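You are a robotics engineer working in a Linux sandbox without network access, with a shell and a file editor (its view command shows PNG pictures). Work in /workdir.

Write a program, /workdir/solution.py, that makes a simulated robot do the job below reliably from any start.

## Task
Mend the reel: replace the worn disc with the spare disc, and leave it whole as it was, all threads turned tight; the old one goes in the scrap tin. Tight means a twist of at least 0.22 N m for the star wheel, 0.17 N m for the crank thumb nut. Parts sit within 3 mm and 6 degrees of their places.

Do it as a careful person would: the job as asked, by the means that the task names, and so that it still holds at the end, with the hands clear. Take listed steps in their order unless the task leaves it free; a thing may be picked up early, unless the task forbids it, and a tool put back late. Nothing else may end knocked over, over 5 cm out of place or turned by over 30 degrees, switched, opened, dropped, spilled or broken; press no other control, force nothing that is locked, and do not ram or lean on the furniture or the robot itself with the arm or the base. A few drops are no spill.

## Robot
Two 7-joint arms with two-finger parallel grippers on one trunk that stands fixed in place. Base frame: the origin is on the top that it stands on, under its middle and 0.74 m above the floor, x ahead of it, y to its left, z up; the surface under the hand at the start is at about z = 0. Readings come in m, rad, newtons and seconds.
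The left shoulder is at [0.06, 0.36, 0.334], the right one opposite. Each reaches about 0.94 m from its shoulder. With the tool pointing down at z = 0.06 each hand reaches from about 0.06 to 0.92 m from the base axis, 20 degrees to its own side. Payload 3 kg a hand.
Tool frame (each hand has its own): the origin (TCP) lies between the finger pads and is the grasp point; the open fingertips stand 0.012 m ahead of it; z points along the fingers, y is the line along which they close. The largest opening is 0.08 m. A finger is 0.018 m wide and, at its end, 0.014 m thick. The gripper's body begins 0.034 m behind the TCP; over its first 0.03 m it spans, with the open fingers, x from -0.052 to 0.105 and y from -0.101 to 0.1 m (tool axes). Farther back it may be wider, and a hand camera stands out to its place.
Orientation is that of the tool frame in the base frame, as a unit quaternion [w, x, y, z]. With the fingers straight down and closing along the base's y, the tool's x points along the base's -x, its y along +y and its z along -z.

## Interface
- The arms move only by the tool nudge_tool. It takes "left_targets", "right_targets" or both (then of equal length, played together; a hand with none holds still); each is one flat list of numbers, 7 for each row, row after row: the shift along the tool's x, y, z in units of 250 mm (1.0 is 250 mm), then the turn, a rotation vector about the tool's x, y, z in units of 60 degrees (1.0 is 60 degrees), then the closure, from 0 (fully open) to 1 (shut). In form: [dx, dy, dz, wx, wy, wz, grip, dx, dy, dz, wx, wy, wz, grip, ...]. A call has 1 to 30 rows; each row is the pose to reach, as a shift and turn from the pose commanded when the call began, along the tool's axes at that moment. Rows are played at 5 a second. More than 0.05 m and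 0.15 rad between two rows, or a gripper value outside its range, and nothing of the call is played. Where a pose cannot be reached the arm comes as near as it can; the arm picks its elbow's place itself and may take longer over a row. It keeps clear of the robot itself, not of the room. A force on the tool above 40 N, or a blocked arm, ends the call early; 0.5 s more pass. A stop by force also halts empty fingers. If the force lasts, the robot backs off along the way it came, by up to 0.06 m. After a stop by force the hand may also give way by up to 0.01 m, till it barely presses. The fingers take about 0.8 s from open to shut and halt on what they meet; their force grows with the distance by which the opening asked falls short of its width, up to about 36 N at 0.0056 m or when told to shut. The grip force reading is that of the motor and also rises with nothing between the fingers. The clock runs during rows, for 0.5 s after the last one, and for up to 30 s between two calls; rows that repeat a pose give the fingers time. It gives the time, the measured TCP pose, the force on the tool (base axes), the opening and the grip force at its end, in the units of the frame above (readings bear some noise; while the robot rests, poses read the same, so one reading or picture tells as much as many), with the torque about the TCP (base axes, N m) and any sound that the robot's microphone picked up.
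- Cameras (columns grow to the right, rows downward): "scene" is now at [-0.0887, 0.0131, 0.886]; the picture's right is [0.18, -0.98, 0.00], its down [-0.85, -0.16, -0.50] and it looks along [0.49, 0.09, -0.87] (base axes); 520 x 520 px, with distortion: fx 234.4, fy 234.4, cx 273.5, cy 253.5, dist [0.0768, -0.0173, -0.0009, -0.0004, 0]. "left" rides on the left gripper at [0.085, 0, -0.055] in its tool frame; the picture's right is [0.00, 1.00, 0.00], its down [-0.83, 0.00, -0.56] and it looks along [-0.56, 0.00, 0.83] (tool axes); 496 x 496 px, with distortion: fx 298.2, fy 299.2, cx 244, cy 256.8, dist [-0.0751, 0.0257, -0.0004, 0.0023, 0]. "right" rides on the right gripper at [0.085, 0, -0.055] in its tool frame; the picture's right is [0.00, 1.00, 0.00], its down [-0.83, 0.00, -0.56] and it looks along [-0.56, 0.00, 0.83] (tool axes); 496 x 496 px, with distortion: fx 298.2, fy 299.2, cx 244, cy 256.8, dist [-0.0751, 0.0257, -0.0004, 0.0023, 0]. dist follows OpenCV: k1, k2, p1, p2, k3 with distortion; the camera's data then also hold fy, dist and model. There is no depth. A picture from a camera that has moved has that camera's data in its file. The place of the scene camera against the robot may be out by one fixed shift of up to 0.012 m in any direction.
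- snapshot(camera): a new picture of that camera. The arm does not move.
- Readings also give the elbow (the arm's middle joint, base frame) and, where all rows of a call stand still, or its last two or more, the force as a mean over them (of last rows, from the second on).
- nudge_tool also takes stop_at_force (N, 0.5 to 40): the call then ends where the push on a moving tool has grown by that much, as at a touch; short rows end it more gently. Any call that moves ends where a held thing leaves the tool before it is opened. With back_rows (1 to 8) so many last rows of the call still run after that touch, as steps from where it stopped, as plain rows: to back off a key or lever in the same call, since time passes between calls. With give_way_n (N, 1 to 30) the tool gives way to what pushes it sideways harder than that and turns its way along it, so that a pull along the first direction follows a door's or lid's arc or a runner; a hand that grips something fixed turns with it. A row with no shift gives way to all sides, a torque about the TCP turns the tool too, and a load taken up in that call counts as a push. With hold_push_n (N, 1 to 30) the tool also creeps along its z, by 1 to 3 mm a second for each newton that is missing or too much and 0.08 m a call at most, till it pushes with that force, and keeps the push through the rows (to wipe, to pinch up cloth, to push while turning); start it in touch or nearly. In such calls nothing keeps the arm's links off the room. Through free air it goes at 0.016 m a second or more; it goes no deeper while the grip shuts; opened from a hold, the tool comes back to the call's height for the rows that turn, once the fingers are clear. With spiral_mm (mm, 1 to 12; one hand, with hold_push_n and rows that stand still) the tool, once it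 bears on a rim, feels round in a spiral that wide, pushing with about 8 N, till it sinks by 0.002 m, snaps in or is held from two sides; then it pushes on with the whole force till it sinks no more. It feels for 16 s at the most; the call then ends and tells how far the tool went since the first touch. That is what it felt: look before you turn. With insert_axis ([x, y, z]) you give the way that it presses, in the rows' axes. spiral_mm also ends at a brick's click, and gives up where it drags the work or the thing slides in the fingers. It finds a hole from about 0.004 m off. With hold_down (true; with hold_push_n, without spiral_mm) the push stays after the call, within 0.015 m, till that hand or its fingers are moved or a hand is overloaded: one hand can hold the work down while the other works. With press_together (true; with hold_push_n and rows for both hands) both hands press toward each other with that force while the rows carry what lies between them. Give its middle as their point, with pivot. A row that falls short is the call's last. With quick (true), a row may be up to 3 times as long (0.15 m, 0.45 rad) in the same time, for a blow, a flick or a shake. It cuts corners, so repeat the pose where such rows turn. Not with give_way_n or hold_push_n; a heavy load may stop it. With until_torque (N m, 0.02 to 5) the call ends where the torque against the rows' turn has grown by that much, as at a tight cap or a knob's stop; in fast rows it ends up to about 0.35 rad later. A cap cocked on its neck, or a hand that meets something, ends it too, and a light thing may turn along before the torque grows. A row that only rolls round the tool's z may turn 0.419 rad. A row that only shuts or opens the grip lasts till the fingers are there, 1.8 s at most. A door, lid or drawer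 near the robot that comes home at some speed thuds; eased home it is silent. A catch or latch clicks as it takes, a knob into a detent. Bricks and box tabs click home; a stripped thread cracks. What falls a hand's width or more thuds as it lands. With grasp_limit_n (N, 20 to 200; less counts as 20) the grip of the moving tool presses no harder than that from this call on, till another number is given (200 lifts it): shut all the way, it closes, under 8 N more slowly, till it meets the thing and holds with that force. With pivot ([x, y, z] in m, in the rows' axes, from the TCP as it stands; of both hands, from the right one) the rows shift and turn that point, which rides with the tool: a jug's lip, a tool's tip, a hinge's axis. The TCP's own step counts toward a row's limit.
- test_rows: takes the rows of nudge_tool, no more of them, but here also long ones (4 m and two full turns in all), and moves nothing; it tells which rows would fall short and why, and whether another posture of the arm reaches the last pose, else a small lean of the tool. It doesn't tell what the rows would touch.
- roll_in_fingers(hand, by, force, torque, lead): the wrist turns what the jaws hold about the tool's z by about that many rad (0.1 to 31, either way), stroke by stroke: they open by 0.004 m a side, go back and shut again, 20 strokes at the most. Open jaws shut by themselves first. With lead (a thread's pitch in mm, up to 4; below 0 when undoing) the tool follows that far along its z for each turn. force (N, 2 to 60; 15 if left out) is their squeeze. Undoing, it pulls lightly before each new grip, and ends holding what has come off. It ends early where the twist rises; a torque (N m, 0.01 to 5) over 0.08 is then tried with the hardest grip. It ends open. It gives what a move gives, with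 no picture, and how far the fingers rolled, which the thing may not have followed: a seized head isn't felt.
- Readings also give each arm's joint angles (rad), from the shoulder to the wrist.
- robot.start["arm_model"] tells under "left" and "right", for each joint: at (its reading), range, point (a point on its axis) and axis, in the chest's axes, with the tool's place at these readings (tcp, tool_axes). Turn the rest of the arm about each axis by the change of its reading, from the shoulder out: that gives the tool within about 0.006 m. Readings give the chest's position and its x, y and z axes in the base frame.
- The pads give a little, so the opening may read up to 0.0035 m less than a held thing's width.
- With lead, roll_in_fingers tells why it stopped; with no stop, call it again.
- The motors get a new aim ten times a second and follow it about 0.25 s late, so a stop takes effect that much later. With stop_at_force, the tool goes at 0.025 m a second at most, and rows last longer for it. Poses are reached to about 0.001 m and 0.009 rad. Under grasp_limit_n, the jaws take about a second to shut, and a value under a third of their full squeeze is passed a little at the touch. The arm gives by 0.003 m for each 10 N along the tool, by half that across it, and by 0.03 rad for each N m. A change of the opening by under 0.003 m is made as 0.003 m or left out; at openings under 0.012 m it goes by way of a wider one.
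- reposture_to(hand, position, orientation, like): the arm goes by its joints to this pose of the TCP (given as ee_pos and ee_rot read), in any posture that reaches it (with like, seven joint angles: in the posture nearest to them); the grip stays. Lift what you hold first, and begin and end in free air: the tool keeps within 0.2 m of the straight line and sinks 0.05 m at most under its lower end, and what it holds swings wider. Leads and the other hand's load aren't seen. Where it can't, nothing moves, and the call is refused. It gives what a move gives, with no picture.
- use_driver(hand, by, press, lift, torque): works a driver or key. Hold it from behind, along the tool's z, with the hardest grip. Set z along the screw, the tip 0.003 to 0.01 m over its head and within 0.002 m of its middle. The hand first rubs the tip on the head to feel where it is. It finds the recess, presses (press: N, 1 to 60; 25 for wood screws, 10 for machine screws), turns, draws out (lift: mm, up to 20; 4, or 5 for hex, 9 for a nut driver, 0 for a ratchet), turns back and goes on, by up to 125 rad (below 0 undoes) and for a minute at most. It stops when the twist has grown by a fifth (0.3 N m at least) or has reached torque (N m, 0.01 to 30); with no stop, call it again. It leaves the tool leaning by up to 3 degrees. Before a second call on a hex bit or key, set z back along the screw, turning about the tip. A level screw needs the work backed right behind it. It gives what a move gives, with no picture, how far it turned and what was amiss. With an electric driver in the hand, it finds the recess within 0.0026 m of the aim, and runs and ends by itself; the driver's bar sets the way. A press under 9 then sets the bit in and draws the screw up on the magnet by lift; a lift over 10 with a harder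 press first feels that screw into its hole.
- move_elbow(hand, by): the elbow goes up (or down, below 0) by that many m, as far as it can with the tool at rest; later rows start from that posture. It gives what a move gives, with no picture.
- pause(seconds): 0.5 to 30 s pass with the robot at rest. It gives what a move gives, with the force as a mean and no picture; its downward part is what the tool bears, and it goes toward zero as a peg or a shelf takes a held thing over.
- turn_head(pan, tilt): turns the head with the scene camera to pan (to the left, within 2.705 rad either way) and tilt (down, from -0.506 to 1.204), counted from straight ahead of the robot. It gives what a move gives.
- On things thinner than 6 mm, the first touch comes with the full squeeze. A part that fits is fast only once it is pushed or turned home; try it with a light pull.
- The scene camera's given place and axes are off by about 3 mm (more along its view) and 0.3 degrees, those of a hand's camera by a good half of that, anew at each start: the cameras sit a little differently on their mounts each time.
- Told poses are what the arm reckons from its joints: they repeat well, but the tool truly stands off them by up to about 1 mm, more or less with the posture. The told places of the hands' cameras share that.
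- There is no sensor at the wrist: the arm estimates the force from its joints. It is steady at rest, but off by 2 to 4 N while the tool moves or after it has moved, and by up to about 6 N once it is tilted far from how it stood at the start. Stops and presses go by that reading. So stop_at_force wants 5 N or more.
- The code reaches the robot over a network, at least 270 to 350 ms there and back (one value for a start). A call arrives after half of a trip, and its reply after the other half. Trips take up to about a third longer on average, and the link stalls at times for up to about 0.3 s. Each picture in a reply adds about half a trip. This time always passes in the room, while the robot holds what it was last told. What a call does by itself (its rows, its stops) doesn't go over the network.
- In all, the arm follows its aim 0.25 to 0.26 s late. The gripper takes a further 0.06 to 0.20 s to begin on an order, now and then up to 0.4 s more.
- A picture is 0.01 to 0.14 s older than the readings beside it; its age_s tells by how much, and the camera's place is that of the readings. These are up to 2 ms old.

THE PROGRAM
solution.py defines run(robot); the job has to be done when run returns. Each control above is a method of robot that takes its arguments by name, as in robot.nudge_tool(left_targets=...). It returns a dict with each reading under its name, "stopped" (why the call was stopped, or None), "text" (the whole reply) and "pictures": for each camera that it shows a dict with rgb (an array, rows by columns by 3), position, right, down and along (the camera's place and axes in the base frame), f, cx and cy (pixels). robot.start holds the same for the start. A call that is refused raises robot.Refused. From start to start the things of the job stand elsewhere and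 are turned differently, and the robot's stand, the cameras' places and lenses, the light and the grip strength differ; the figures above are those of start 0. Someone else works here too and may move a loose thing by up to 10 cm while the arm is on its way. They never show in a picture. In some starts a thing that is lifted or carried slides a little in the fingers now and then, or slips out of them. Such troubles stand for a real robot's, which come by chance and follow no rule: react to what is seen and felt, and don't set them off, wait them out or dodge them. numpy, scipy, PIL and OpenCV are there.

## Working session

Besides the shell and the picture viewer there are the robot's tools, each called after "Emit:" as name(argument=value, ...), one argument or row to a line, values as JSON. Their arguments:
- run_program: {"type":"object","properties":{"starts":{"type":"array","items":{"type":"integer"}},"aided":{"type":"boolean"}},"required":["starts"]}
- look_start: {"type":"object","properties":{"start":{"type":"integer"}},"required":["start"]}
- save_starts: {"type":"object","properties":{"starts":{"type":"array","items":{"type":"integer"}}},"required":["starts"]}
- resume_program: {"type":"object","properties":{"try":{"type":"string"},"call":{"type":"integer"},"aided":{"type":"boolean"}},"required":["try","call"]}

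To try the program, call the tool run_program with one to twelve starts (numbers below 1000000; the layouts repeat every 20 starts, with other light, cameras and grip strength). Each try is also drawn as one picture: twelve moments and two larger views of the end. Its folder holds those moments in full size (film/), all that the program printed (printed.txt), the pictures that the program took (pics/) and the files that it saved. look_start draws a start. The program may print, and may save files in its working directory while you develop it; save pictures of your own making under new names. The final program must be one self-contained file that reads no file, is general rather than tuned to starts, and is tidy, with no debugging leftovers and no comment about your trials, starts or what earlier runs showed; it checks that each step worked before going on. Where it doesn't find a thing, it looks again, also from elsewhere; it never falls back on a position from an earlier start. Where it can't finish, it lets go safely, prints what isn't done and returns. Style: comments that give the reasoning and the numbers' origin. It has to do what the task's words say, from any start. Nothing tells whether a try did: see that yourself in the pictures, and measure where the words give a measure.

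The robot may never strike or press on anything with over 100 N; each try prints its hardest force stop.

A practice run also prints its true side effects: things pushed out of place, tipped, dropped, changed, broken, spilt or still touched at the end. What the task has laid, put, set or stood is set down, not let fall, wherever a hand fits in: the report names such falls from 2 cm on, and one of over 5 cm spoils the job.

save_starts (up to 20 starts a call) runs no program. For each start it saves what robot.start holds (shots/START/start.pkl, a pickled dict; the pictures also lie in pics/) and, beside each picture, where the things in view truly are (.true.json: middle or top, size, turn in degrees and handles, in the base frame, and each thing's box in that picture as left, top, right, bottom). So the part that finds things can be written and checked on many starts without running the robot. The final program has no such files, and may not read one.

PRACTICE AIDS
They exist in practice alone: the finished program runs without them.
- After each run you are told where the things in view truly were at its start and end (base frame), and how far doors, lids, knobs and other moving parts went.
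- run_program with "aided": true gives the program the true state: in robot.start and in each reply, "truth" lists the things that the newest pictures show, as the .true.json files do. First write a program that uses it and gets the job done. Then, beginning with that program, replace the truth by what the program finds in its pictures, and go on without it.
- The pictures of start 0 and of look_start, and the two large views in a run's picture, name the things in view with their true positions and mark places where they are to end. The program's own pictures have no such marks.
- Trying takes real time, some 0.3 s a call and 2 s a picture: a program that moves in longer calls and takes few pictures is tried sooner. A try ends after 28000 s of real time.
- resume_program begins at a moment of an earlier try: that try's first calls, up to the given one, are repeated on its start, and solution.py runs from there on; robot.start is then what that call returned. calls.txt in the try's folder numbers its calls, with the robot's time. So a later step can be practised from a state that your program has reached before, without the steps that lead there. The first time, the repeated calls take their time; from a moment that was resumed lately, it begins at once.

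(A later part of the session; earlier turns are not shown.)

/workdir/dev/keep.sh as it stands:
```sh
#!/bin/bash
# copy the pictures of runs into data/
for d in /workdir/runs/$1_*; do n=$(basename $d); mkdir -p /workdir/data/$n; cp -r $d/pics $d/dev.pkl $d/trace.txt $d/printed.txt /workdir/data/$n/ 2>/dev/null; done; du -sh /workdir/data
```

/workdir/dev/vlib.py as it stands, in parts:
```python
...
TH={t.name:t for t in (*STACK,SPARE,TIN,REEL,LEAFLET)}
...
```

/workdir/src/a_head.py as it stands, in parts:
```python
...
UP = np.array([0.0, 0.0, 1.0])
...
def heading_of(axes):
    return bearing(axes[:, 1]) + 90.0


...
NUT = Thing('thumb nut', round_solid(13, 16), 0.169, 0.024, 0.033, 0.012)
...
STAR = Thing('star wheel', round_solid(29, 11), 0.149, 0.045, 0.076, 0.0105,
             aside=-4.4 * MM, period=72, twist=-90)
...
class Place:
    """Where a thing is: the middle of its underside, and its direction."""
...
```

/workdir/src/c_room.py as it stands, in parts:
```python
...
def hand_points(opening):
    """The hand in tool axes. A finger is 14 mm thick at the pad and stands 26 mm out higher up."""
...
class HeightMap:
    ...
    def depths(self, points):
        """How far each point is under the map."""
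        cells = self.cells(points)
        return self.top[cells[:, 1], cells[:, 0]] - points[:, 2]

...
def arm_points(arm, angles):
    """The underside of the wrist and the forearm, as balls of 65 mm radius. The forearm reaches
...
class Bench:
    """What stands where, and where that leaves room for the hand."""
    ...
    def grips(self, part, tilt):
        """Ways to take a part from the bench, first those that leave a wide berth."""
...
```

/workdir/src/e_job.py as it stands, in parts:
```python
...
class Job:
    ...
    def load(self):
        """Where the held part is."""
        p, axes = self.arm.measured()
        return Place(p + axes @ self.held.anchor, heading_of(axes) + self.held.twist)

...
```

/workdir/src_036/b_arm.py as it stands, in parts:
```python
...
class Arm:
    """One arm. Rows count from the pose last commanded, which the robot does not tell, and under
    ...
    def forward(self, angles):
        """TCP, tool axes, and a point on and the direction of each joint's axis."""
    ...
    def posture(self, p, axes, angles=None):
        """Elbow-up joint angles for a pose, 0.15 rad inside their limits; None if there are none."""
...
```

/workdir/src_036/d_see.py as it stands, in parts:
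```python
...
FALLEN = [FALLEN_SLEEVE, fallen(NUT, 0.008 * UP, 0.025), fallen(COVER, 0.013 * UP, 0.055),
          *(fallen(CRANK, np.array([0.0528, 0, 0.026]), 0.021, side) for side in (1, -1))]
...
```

```bash
cd /workdir; dev/keep.sh 037; grep -n -A12 "STEP 14" runs/037_start90/trace.txt | cut -c1-330; echo; grep -n -A8 "STEP 13" runs/037_start92/trace.txt | cut -c1-330; echo; sed -n '/STEP 1 /,/STEP 3 /p' runs/037_start98/trace.txt | cut -c1-260
```

```text
642M	/workdir/data
551:STEP 14 fit thumb nut c476 t1087 sp3 shaft [351.69  99.98]
552-477 t1090 go_over/swing/rise/move p 351.9 100.1 340.2 h 269.9 F 0.9 1.9 -0.6 Tz -0.04 w 35.7 ff 0.1 q 0.64 -0.02 0.36 2.06 0.00 1.09 -0.57  
553-TROUBLE the hand cannot get at the thumb nut
554-478 t1095 recover/recover/get_clear/feel p 351.6 100.2 340.1 h -90.0 F 1.0 2.1 -0.7 Tz -0.03 w 35.7 ff 0.1  
555-479 t1097 look_down/look_from/go_over/swing/swing p 421.2 -37.6 347.0 h 209.8 F -0.5 0.0 -0.3 Tz 0.04 w 35.7 ff 0.1 q 0.64 0.18 0.05 1.77 0.09 1.78 0.16  
556-480 look_down/look_from/go_over/swing/can_follow test_rows every row is in reach
557-481 recover/take_stock/look_down/look_from/look snapshot 59
558-    find scrap tin snap 59 score 0.52 moved [1.1 2.8] 0.0 err [0.4 0.5 0. ] -0.2 tilt None
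559-    find thumb nut snap 59 score 0.74 moved [ 1.3 -0.8] 0.0 err [ 1.2 -0.7  0. ] -0.0 tilt 0
560-STEP 15 fit thumb nut c481 t1097 sp3 shaft [351.69  99.98]
561-TROUBLE the hand cannot get at the thumb nut
562-482 t1102 recover/recover/get_clear/feel p 421.0 -37.4 346.8 h 209.9 F -0.9 0.0 -0.3 Tz 0.05 w 35.7 ff 0.1  
563-483 t1104 look_down/look_from/go_over/swing/swing p 407.2 -20.0 347.1 h 240.1 F 0.3 0.6 0.7 Tz -0.01 w 35.7 ff 0.1 q 0.79 0.18 0.04 1.77 -0.13 1.78 -0.20  

539:STEP 13 fit star wheel c457 t978 sp1 shaft [352.1  199.63]
540-458 t981 go_over/swing/rise/move p 351.9 199.5 339.8 h 255.0 F 2.8 1.2 0.2 Tz 0.04 w 32.0 ff 0.1 q 0.81 0.26 0.31 1.72 -0.08 1.18 -0.17  
541-TROUBLE the hand cannot get at the star wheel
542-459 t982 recover/recover/get_clear/feel p 351.9 199.5 339.4 h 255.0 F 2.7 1.2 0.2 Tz 0.04 w 32.0 ff 0.1  
543-460 t985 look_down/look_from/go_over/swing/swing p 266.6 -98.9 347.5 h 239.9 F 1.5 1.4 -0.2 Tz 0.11 w 32.0 ff 0.1 q 0.91 -0.28 0.03 2.30 -0.05 1.71 -0.10  
544-461 look_down/look_from/go_over/swing/can_follow test_rows every row is in reach
545-462 recover/take_stock/look_down/look_from/look snapshot 60
546-    find scrap tin snap 60 score 0.56 moved [-0.4 -0.6] 0.0 err [-0.4  1.3  0. ] -0.9 tilt None
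547-    find thumb nut snap 60 score 0.02 moved [ 9.1 18.5] 0.0 err [10.1 18.6  0. ] -0.0 tilt 0

STEP 1 remove crank c152 t308 sp0 shaft [301.78  50.22]
153 t311 go_over/swing/rise/move p 479.6 -120.0 340.5 h 240.1 F -0.8 -2.1 -1.4 Tz 0.11 w 32.9 ff 0.1 q 0.22 -0.20 0.29 2.27 0.06 1.07 -0.58  
154 t314 grip_on_reel/go_to_reel/go_over/swing/swing p 301.3 50.6 340.4 h -90.0 F 0.1 -3.0 -0.8 Tz 0.09 w 32.9 ff 0.1 q 1.02 -0.22 0.02 2.29 0.01 1.07 -0.54  
155 grip_on_reel/go_to_reel/go_over/swing/can_follow test_rows every row is in reach
156 t316 remove/remove/grip_on_reel/jaws p 301.2 50.6 340.3 h -90.0 F -0.1 -3.0 -1.1 Tz 0.04 w 35.9 ff 0.0  
157 t317 remove/remove/grip_on_reel/move p 302.2 50.1 220.0 h -90.0 F -0.2 -2.2 -0.4 Tz 0.08 w 35.9 ff 0.0  
158 t321 remove/grip_on_reel/feel p 301.7 50.2 174.6 h -90.0 F -0.1 -1.7 -1.5 Tz 0.3 w 35.9 ff 0.0  
159 t322 remove/grip_on_reel/close_on/jaws p 301.7 50.1 174.7 h -90.0 F -0.1 -1.7 -1.2 Tz 0.31 w 21.7 ff 43.9  
160 t324 remove/remove/lift_off/feel p 301.7 50.1 203.8 h -90.0 F -1.0 -1.3 -2.8 Tz -0.13 w 21.7 ff 43.7  
161 remove/remove/off_in_grip/look snapshot 12
    find crank snap 12 score 0.45 moved [-0.1 -0.7] 0.0 err [-0.4 -0.   0.1] 0.0 tilt 0
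162 set_down/set_down/go_over/carry/can_follow test_rows every row is in reach
163 t330 set_down/set_down/go_over/carry p 350.5 -28.0 180.9 h 229.2 F 0.5 -1.5 -0.7 Tz 0.17 w 0.0 ff 33.9 stopped in row 8 (right hand): the held thing left the tool; the commanded pose is now the measured one 
TROUBLE a part slipped out of the fingers
164 t331 recover/get_clear/let_go/jaws p 350.7 -28.0 181.0 h 229.0 F 0.6 -1.3 -1.1 Tz 0.21 w 36.0 ff 0.2  
165 t335 recover/recover/get_clear/feel p 350.6 -28.0 241.0 h 229.0 F 0.0 -1.0 -1.4 Tz 0.08 w 36.0 ff 0.1  
166 t337 go_over/swing/rise/move p 350.5 -28.7 340.5 h 229.0 F -0.1 -2.2 -1.3 Tz 0.09 w 36.0 ff 0.0 q 0.84 -0.33 0.01 2.40 0.00 1.07 -0.01  
167 t338 look_down/look_from/go_over/swing/swing p 205.0 23.6 346.8 h 209.8 F 1.1 -2.5 0.1 Tz 0.04 w 36.0 ff 0.1 q 1.00 -0.11 0.06 2.14 0.29 1.64 0.48  
168 look_down/look_from/go_over/swing/can_follow test_rows every row is in reach
169 recover/take_stock/look_down/look_from/look snapshot 13
    find scrap tin snap 13 score 0.49 moved [ 0.6 -0.6] -1.5 err [-0.3 -0.9  0. ] -1.2 tilt None
    find spare disc snap 13 score 0.61 moved [ 0.7 -1.2] 0.0 err [ 0.4 -1.4  0. ] 0.0 tilt 0
170 t342 look_down/look_from/go_over/swing/swing p 500.6 -86.2 346.8 h 239.6 F 0.9 -1.4 -1.2 Tz 0.14 w 36.0 ff 0.0 q 0.66 0.26 -0.01 1.67 -0.21 1.77 -0.38  
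171 look_down/look_from/go_over/swing/can_follow test_rows every row is in reach
172 recover/take_stock/look_down/look_from/look snapshot 14
    find thumb nut snap 14 score 0.62 moved [ 0.7 -1.3] 0.0 err [ 0.8 -0.9  0. ] 0.0 tilt 0
173 t345 look_down/look_from/go_over/swing/swing p 384.3 -7.6 386.6 h 210.0 F 0.5 -2.1 -0.7 Tz -0.04 w 36.0 ff 0.0 q 0.73 0.14 0.04 1.72 0.13 1.86 0.24  
174 look_down/look_from/go_over/swing/can_follow test_rows every row is in reach
175 take_stock/search/look_down/look_from/look snapshot 15
    likeliest fallen crank snap 15 z 0.48 [[0.33, 0.31], [0.38, 0.35], [0.62, 0.41]] [ 0.31 -0.32] err [49.4 20.9  2. ] 89.9 tilt 94
176 t377 look_down/look_from/go_over/swing/swing p 373.2 -24.0 340.1 h 240.2 F 0.6 -2.6 -0.5 Tz 0.08 w 36.0 ff 0.1 q 0.77 0.10 0.10 1.88 -0.11 1.74 -0.16  
177 look_down/look_from/go_over/swing/can_follow test_rows every row is in reach
178 t379 search/look_down/look_from/move p 373.2 -24.5 206.1 h 240.0 F -0.2 -2.5 0.2 Tz 0.2 w 36.0 ff 0.2  
179 take_stock/search/look_down/look_from/look snapshot 16
    likeliest fallen crank snap 16 z 0.30 [[0.26], [0.47], [0.67]] [ 0.37 -0.33] err [49.7 21.7  2. ] 89.5 tilt 94
STEP 2 stand_up fallen crank c179 t379 sp0 shaft [301.78  50.22]
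TROUBLE the hand cannot get at the fallen crank
180 t404 recover/recover/get_clear/feel p 372.8 -24.9 266.8 h 240.1 F -0.5 -2.3 -1.8 Tz 0.2 w 36.0 ff 0.2  
181 t405 go_over/swing/rise/move p 373.0 -24.8 340.2 h 240.1 F 0.5 -2.5 -0.7 Tz 0.05 w 36.0 ff 0.1 q 0.83 0.10 0.04 1.89 -0.10 1.74 -0.17  
182 t407 look_down/look_from/go_over/swing/swing p 205.8 23.1 347.0 h 210.1 F 1.9 -1.9 -0.3 Tz -0.04 w 36.0 ff 0.1 q 1.02 -0.11 0.04 2.13 0.29 1.64 0.47  
183 look_down/look_from/go_over/swing/can_follow test_rows every row is in reach
184 recover/take_stock/look_down/look_from/look snapshot 17
    find scrap tin snap 17 score 0.50 moved [0.4 0. ] 0.2 err [ 0.1 -0.9  0. ] -1.0 tilt None
    find spare disc snap 17 score 0.58 moved [ 0.  -0.5] 0.0 err [ 0.4 -1.9  0. ] 0.0 tilt 0
    find fallen crank snap 17 score 0.55 moved [ 0.  -1.4] 0.0 err [49.7 20.3  2. ] 89.5 tilt 94
185 t410 look_down/look_from/go_over/swing/swing p 501.2 -87.9 346.8 h 240.1 F 0.1 -1.3 -0.4 Tz 0.27 w 36.0 ff 0.2 q 0.66 0.25 -0.02 1.67 -0.22 1.77 -0.39  
186 look_down/look_from/go_over/swing/can_follow test_rows every row is in reach
187 recover/take_stock/look_down/look_from/look snapshot 18
    find thumb nut snap 18 score 0.62 moved [0. 0.] 0.0 err [ 0.8 -0.9  0. ] 0.0 tilt 0
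STEP 3 stand_up fallen crank c187 t410 sp0 shaft [301.78  50.22]
```

View /workdir/runs/037_start98/film.png

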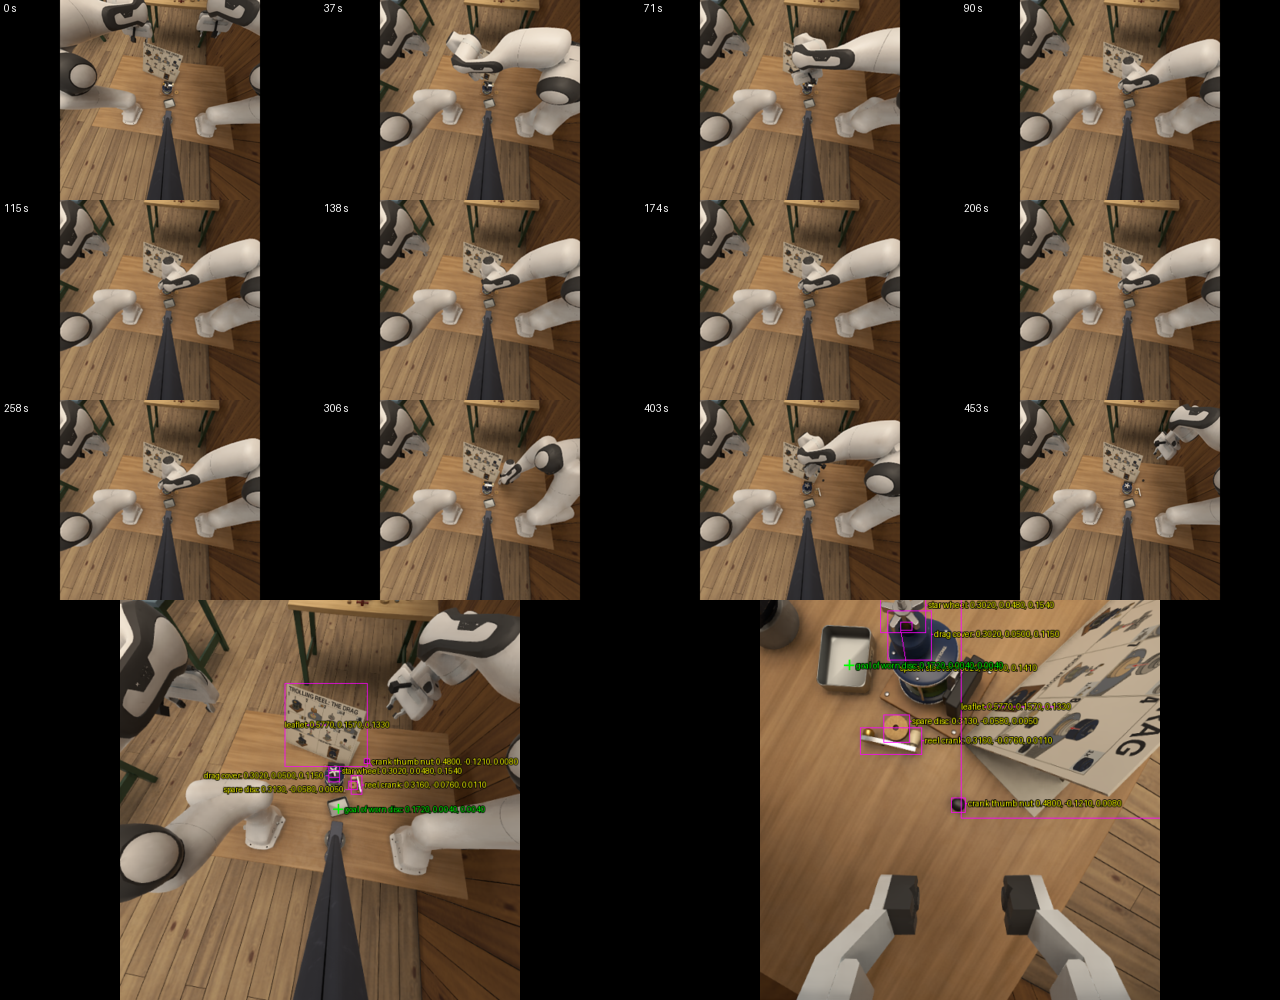

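```bash
cd /workdir && for f in runs/*/trace.txt; do grep -B3 -H "left the tool" $f | grep -v "find \|snapshot" | cut -c1-170; done 2>/dev/null | head -70; cat dev/vlib.py | head -60; sed -n 1,30p dev/plan_test.py
```

```text
runs/028_start15/trace.txt-369 t782 get/pick_up/close_on/jaws p 539.6 -361.0 16.5 h 69.9 F -0.9 1.1 1.4 Tz 0.06 w 44.1 ff 33.8  
runs/028_start15/trace.txt-371 t784 fit/get/pick_up/move p 539.7 -361.1 55.9 h 69.9 F -2.4 1.4 1.1 Tz -0.01 w 44.1 ff 34.3  
runs/028_start15/trace.txt:372 t786 go_to_reel/go_over/rise/move p 538.5 -361.0 221.8 h 69.6 F -2.9 0.2 2.2 Tz 0.09 w 2.9 ff 0.1 q -0.18 -0.02 -0.02 2.48 1.08 0.90 0.93 s
runs/028_start9/trace.txt-337 t722 get/pick_up/close_on/jaws p 641.8 -200.8 16.1 h 150.3 F -2.8 0.6 1.1 Tz -0.1 w 44.7 ff 41.3  
runs/028_start9/trace.txt:339 t724 fit/get/pick_up/move p 641.8 -200.7 56.3 h 150.3 F -2.1 1.6 0.0 Tz 0.03 w 24.9 ff 0.2 stopped in row 2 (right hand): the held thing lef
runs/029_start29/trace.txt-152 t282 remove/grip_on_reel/<genexpr>/feel p 301.8 149.8 175.0 h -89.8 F 0.2 1.2 1.5 Tz 0.07 w 36.0 ff 0.1  
runs/029_start29/trace.txt-153 t284 remove/grip_on_reel/close_on/jaws p 301.7 149.7 175.0 h -89.8 F 0.2 1.3 1.7 Tz 0.08 w 21.6 ff 43.3  
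runs/029_start29/trace.txt:154 t286 remove/lift_off/feel p 302.3 149.7 203.8 h -89.8 F 0.9 0.7 0.3 Tz -0.14 w 0.0 ff 33.5 stopped in row 8 (right hand): the held thing le
runs/031_start41/trace.txt-357 t792 fit/get/pick_up/move p 541.6 -303.0 56.3 h 129.9 F -0.9 0.2 -0.1 Tz -0.02 w 44.0 ff 34.8  
runs/031_start41/trace.txt:358 t794 go_to_reel/go_over/rise/move p 540.6 -303.4 185.3 h 129.6 F -1.0 1.3 -0.1 Tz -0.11 w 0.0 ff 14.2 q -0.10 0.34 0.02 2.04 0.53 1.40 0.53
--
runs/031_start41/trace.txt-647 search/look_down/look_from/go_over/can_reach test_rows every row is in reach
runs/031_start41/trace.txt-    anywhere scrap tin snap 78 [0.38, 0.26, 0.25] [-0.04 -0.42] true [0.703 0.055 0.   ]
runs/031_start41/trace.txt:649 t1341 look_down/look_from/go_over/swing/swing p 347.4 7.8 385.6 h 226.8 F -1.5 2.0 -0.9 Tz 0.28 w 0.0 ff 24.2 q 0.83 0.11 0.06 1.76 0.04 1.
runs/033_start42/trace.txt-162 t326 set_down/go_over/rise/move p 549.7 1.9 339.8 h -0.2 F 0.8 0.8 -0.5 Tz 0.09 w 21.3 ff 35.8 q 0.59 0.18 0.05 1.82 -0.01 1.15 -2.50  
runs/033_start42/trace.txt-163 t333 remove/set_down/go_over/swing/swing p 699.6 -220.4 339.9 h 240.0 F 0.6 1.0 -0.8 Tz -0.16 w 21.3 ff 35.7 q 0.23 0.32 -0.02 1.61 0.00 1.
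runs/033_start42/trace.txt-164 remove/set_down/go_over/can_reach test_rows every row is in reach
runs/033_start42/trace.txt:165 t335 remove/set_down/move p 700.3 -220.4 130.6 h 240.1 F 0.2 0.6 0.6 Tz -0.04 w 0.0 ff 28.2 stopped in row 7 (right hand): the held thing l
runs/033_start49/trace.txt-162 t320 set_down/go_over/rise/move p 302.8 149.6 340.1 h 269.8 F 2.7 1.2 1.8 Tz -0.11 w 21.6 ff 35.8 q 1.05 0.04 0.08 2.00 -0.01 1.10 -0.44  
runs/033_start49/trace.txt:163 t323 remove/set_down/go_over/swing/swing p 423.0 19.0 345.0 h 214.6 F 3.0 0.8 2.2 Tz -0.06 w 0.0 ff 27.3 q 0.86 -0.08 -0.05 2.13 -0.01 1.09
runs/033_start51/trace.txt-240 t538 set_down/go_over/rise/move p 352.1 100.1 340.2 h 30.1 F -1.1 -1.0 0.9 Tz 0.12 w 16.0 ff 42.0 q 0.69 -0.02 0.32 2.07 0.01 1.09 -2.67  
runs/033_start51/trace.txt:241 t541 remove/set_down/go_over/swing/swing p 508.4 -34.8 340.3 h -27.3 F -1.2 -0.6 -0.6 Tz -0.19 w 0.0 ff 32.7 q 0.48 0.01 0.14 2.03 0.01 1.1
runs/033_start59/trace.txt-500 t1158 get/pick_up/close_on/jaws p 471.6 -199.2 13.6 h -58.7 F 0.3 -0.8 0.1 Tz 0.27 w 21.6 ff 35.8  
runs/033_start59/trace.txt:502 t1161 fit/get/pick_up/move p 471.2 -198.8 53.8 h -58.7 F 0.0 -1.3 -1.6 Tz -0.09 w 0.0 ff 24.7 stopped in row 2 (right hand): the held thing
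runs/033_start65/trace.txt-473 t1115 fit/get/pick_up/move p 540.8 -300.7 53.4 h -60.2 F -3.3 1.4 -1.3 Tz 0.02 w 21.6 ff 34.0  
runs/033_start65/trace.txt:474 t1118 go_to_reel/go_over/rise/move p 540.4 -300.7 340.3 h -60.2 F -0.5 -0.3 -0.2 Tz -0.14 w 0.0 ff 26.3 q 0.09 -0.20 0.03 2.27 0.01 1.07 -1
runs/037_start98/trace.txt-162 set_down/set_down/go_over/carry/can_follow test_rows every row is in reach
runs/037_start98/trace.txt:163 t330 set_down/set_down/go_over/carry p 350.5 -28.0 180.9 h 229.2 F 0.5 -1.5 -0.7 Tz 0.17 w 0.0 ff 33.9 stopped in row 8 (right hand): the h
import sys; sys.path.insert(0,'/workdir/dev')
from ds import *
from mont import mont
S='/workdir/src/'
exec(''.join(open(S+f).read()+'\n' for f in ('a_head.py','b_arm.py','c_room.py','d_see.py')),globals())
TH={t.name:t for t in (*STACK,SPARE,TIN,REEL,LEAFLET)}
def view_of(q,shift=np.zeros(3)):
    v=View(picture(q['file']),q['hand'][1]@shift if q['hand'] else 0)
    if q['hand']: v=v.without(b for piece in FINGER for b in on_both_fingers(piece,*q['hand']))
    return v
def overlay(v,bodies,size=330,text='',margin=12,edges=False):
    pts,_=v.outline(bodies,3); px=v.project(pts); allp=np.clip(v.project(np.vstack(bodies)),0,v.rgb.shape[0]); lo,hi=allp.min(0)-margin,allp.max(0)+margin; c=(lo+hi)/2; k=size/(hi-lo).max()
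    M=np.array([[k,0,size/2-k*c[0]],[0,k,size/2-k*c[1]]]); src=(255*(v.rgb[...,::-1]/255.)**0.65).astype(np.uint8)
    if edges: src=np.repeat((255*np.linalg.norm(v.edges,axis=2)).astype(np.uint8)[...,None],3,2)
    src[v.open==0]=src[v.open==0]*0.75+(40,0,0)
    im=cv2.warpAffine(src,M,(size,size),flags=cv2.INTER_CUBIC)
    for p in px*k+M[:,2]: cv2.circle(im,(int(p[0]*16),int(p[1]*16)),14,(0,255,0),-1,cv2.LINE_AA,4)
    cv2.putText(im,text,(2,12),0,0.42,(0,255,255),1); return im
import sys,json,pickle,time
src=''.join(open('/workdir/src/'+f).read() for f in ('a_head.py','b_arm.py','c_room.py'))
exec(src)
class R: pass
LEAF={11:([0.62,0.1,0],-90)}
def layout(s):
    T={}
    for c in ['scene','left','right']:
        for t in json.load(open(f'/workdir/shots/{s}/pics/000_{c}.true.json'))['things']: T[t['name']]=t
    r=R(); r.start=pickle.load(open(f'/workdir/shots/{s}/start.pkl','rb'))
    arm=Arm(r,'right'); b=Bench(arm)
    P=lambda n: Place(np.r_[T[n].get('centre',T[n].get('top'))[:2],0.0],T[n]['yaw'])
    b.places[REEL]=P('crank thumb nut'); b.places[TIN]=P('troll scrap'); b.places[SPARE]=P('spare disc')
    b.places[LEAFLET]=P('leaflet') if 'leaflet' in T else Place(np.array(LEAF[s][0]),LEAF[s][1])
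    for p in STACK: b.places[p]=Place(b.places[REEL].at+p.seat*UP,b.places[REEL].yaw)
    b.crank_yaw=b.places[REEL].yaw; return b
def desc(w,arm):
    if w is None: return 'NONE'
    low=arm.posture(w.p,w.axes); m=min(np.min(low-arm.limits[:,0]),np.min(arm.limits[:,1]-low),np.min(w.angles-arm.limits[:,0]),np.min(arm.limits[:,1]-w.angles))
    return 'p %s h %.0f hover %.2f margin %.2f'%(w.p.round(3),heading_of(w.axes),w.above[2],m)
if __name__=='__main__':
  ims=[]
  for s in map(int,sys.argv[1:]):
    b=layout(s); arm=b.arm; print('==',s); t0=time.time(); ways=[]
    for p in STACK:
        reel=b.places[REEL]
        hs=range(0,360,15) if p is not CRANK else [reel.yaw-b.twist(p)]
        w=next(iter(b.at_reel(p,p.anchor(p.tilt),hs)),None)
        if p in (CRANK,WORN): print(' reel',p.name,desc(w,arm))
        del b.places[p]; held=Held(p,p.anchor(p.tilt),b.twist(p),p.tilt)
```

```bash
cd /workdir/dev && cat > st.py <<'EOF'
from vlib import *
import pickle,glob
np.set_printoptions(suppress=True,precision=3,linewidth=200)
TH.update({f.name:f for f in FALLEN})
class R: pass
def state(run,step):
    d=pickle.load(open(glob.glob(f'/workdir/data/{run}')[0]+'/dev.pkl','rb')); s=d['states'][step]
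    r=R(); r.start=dict(pickle.load(open('/workdir/shots/0/start.pkl','rb')),arm_model=s['arm_model'])
    arm=Arm(r,'right'); b=Bench(arm); b.crank_yaw=s['crank']; arm.p,arm.axes=np.array(s['p']),np.array(s['axes'])
    b.places.update({TH[n]:Place(np.array(a),y) for n,(a,y) in s['places'].items()})
    return b,d
EOF
cat > t1.py <<'EOF'
from st import *
for run,step,part in (('037_start90',14,NUT),('037_start92',13,STAR)):
    b,d=state(run,step); arm=b.arm; now=arm.posture(np.r_[arm.p[:2],0.34],arm.axes)
    for w in list(b.grips(part,0))[:10]:
        heights,hand=b.heights(0.02),hand_points(0.08); ins=[]
        for a in np.linspace(now,w.angles,25):
            p,ax=arm.forward(a)[:2]; ins.append(f'{(heights.depths(p+hand@ax.T-0.015*UP)>0).sum()}+{(heights.depths(arm_points(arm,a))>0).sum()}')
        print(round(heading_of(w.axes)),w.above,round(w.ease,2),*ins[::2],np.linalg.norm(arm_points(arm,w.angles)[:,:2],axis=1).min().round(3))
EOF
python t1.py
```

```text
190 [0.24 0.12 0.34] 0.73 0+0 0+0 0+0 0+0 0+0 0+0 0+0 0+0 0+0 0+0 0+0 0+3 0+6 0.07
180 [0.24 0.12 0.34] 0.73 0+0 0+0 0+0 0+0 0+0 0+0 0+0 0+0 0+0 0+0 0+0 0+3 0+6 0.07
170 [0.24 0.12 0.34] 0.69 0+0 0+0 0+0 0+0 0+0 0+0 0+0 0+0 0+0 0+0 0+0 0+3 0+6 0.07
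160 [0.24 0.12 0.34] 0.52 0+0 0+0 0+0 0+0 0+0 0+0 0+0 0+0 0+0 0+0 0+0 0+3 0+6 0.07
-50 [0.24 0.12 0.34] 0.73 0+0 0+0 0+0 0+0 0+0 0+0 0+0 0+0 0+0 0+0 0+0 0+3 0+6 0.07
210 [0.24 0.12 0.34] 0.73 0+0 0+0 0+0 0+0 0+0 0+0 0+0 0+0 0+0 0+0 0+0 0+3 0+6 0.07
200 [0.24 0.12 0.34] 0.73 0+0 0+0 0+0 0+0 0+0 0+0 0+0 0+0 0+0 0+0 0+0 0+3 0+6 0.07
190 [0.24 0.12 0.34] 0.73 0+0 0+0 0+0 0+0 0+0 0+0 0+0 0+0 0+0 0+0 0+0 0+3 0+6 0.07
180 [0.24 0.12 0.34] 0.73 0+0 0+0 0+0 0+0 0+0 0+0 0+0 0+0 0+0 0+0 0+0 0+3 0+6 0.07
30 [0.24 0.12 0.34] 0.73 0+0 0+0 0+0 0+0 0+0 0+0 0+0 0+0 0+0 0+0 0+0 0+3 0+6 0.07
176 [0.242 0.184 0.34 ] 0.77 0+0 0+0 0+0 0+0 0+0 0+0 0+0 0+0 0+0 0+0 0+0 0+1 5+4 0.069
176 [0.242 0.184 0.34 ] 0.77 0+0 0+0 0+0 0+0 0+0 0+0 0+0 0+0 0+0 0+0 0+0 0+1 5+4 0.069
```

```bash
cd /workdir && grep -h DROP runs/036_*/printed.txt | sort | sed 's/array//' | cut -c6-110
```

```text
cover dist 0.001 (([  5.,  -8., 153.]), 'tilt', 57)
cover dist 0.017 (([149., 177.,  18.]), 'tilt', 0)
cover dist 0.047 (([ 469., -166.,   28.]), 'tilt', 90)
cover dist 0.057 (([-145., -166.,   23.]), 'tilt', 12)
crank dist 0.008 (([204., 197.,  19.]), 'tilt', 0)
crank dist 0.017 (([-227., -244.,   11.]), 'tilt', 94)
crank dist 0.037 (([ 22., -58.,  19.]), 'tilt', 0)
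crank dist 0.059 (([197.,  40.,  11.]), 'tilt', 94)
crank dist 0.114 (([144., 112.,  11.]), 'tilt', 94)
pressure plate dist 0.008 (([181., 167.,  13.]), 'tilt', 145)
pressure plate dist 0.046 (([ 26., -80.,   9.]), 'tilt', 179)
pressure plate dist 0.055 (([255.,  30.,  20.]), 'tilt', 42)
pressure plate dist 0.092 (([ -61., -126.,    8.]), 'tilt', 0)
sleeve dist 0.008 (([ 47., 141.,  36.]), 'tilt', 31)
sleeve dist 0.040 None
sleeve dist 0.042 (([-11., -55.,   8.]), 'tilt', 0)
sleeve dist 0.050 (([91., 19.,  8.]), 'tilt', 90)
star wheel dist 0.001 (([107., 114.,   6.]), 'tilt', 180)
star wheel dist 0.009 None
star wheel dist 0.040 (([ 49., -80.,  11.]), 'tilt', 13)
star wheel dist 0.051 (([96., 12., 23.]), 'tilt', 52)
thumb nut dist 0.001 (([ 48., 126.,  21.]), 'tilt', 84)
thumb nut dist 0.001 (([-142.,   90.,    8.]), 'tilt', 180)
thumb nut dist 0.014 (([-124., -259.,    8.]), 'tilt', 180)
thumb nut dist 0.017 (([ -73., -237.,    8.]), 'tilt', 180)
thumb nut dist 0.041 (([ 202., -319.,   12.]), 'tilt', 87)
worn disc dist 0.001 (([ -0.,  -1., 101.]), 'tilt', 0)
worn disc dist 0.046 (([81., 66., 15.]), 'tilt', 28)
worn disc dist 0.077 (([ -23., -113.,   13.]), 'tilt', 2)
worn disc dist 0.094 (([  39., -152.,    5.]), 'tilt', 0)
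```

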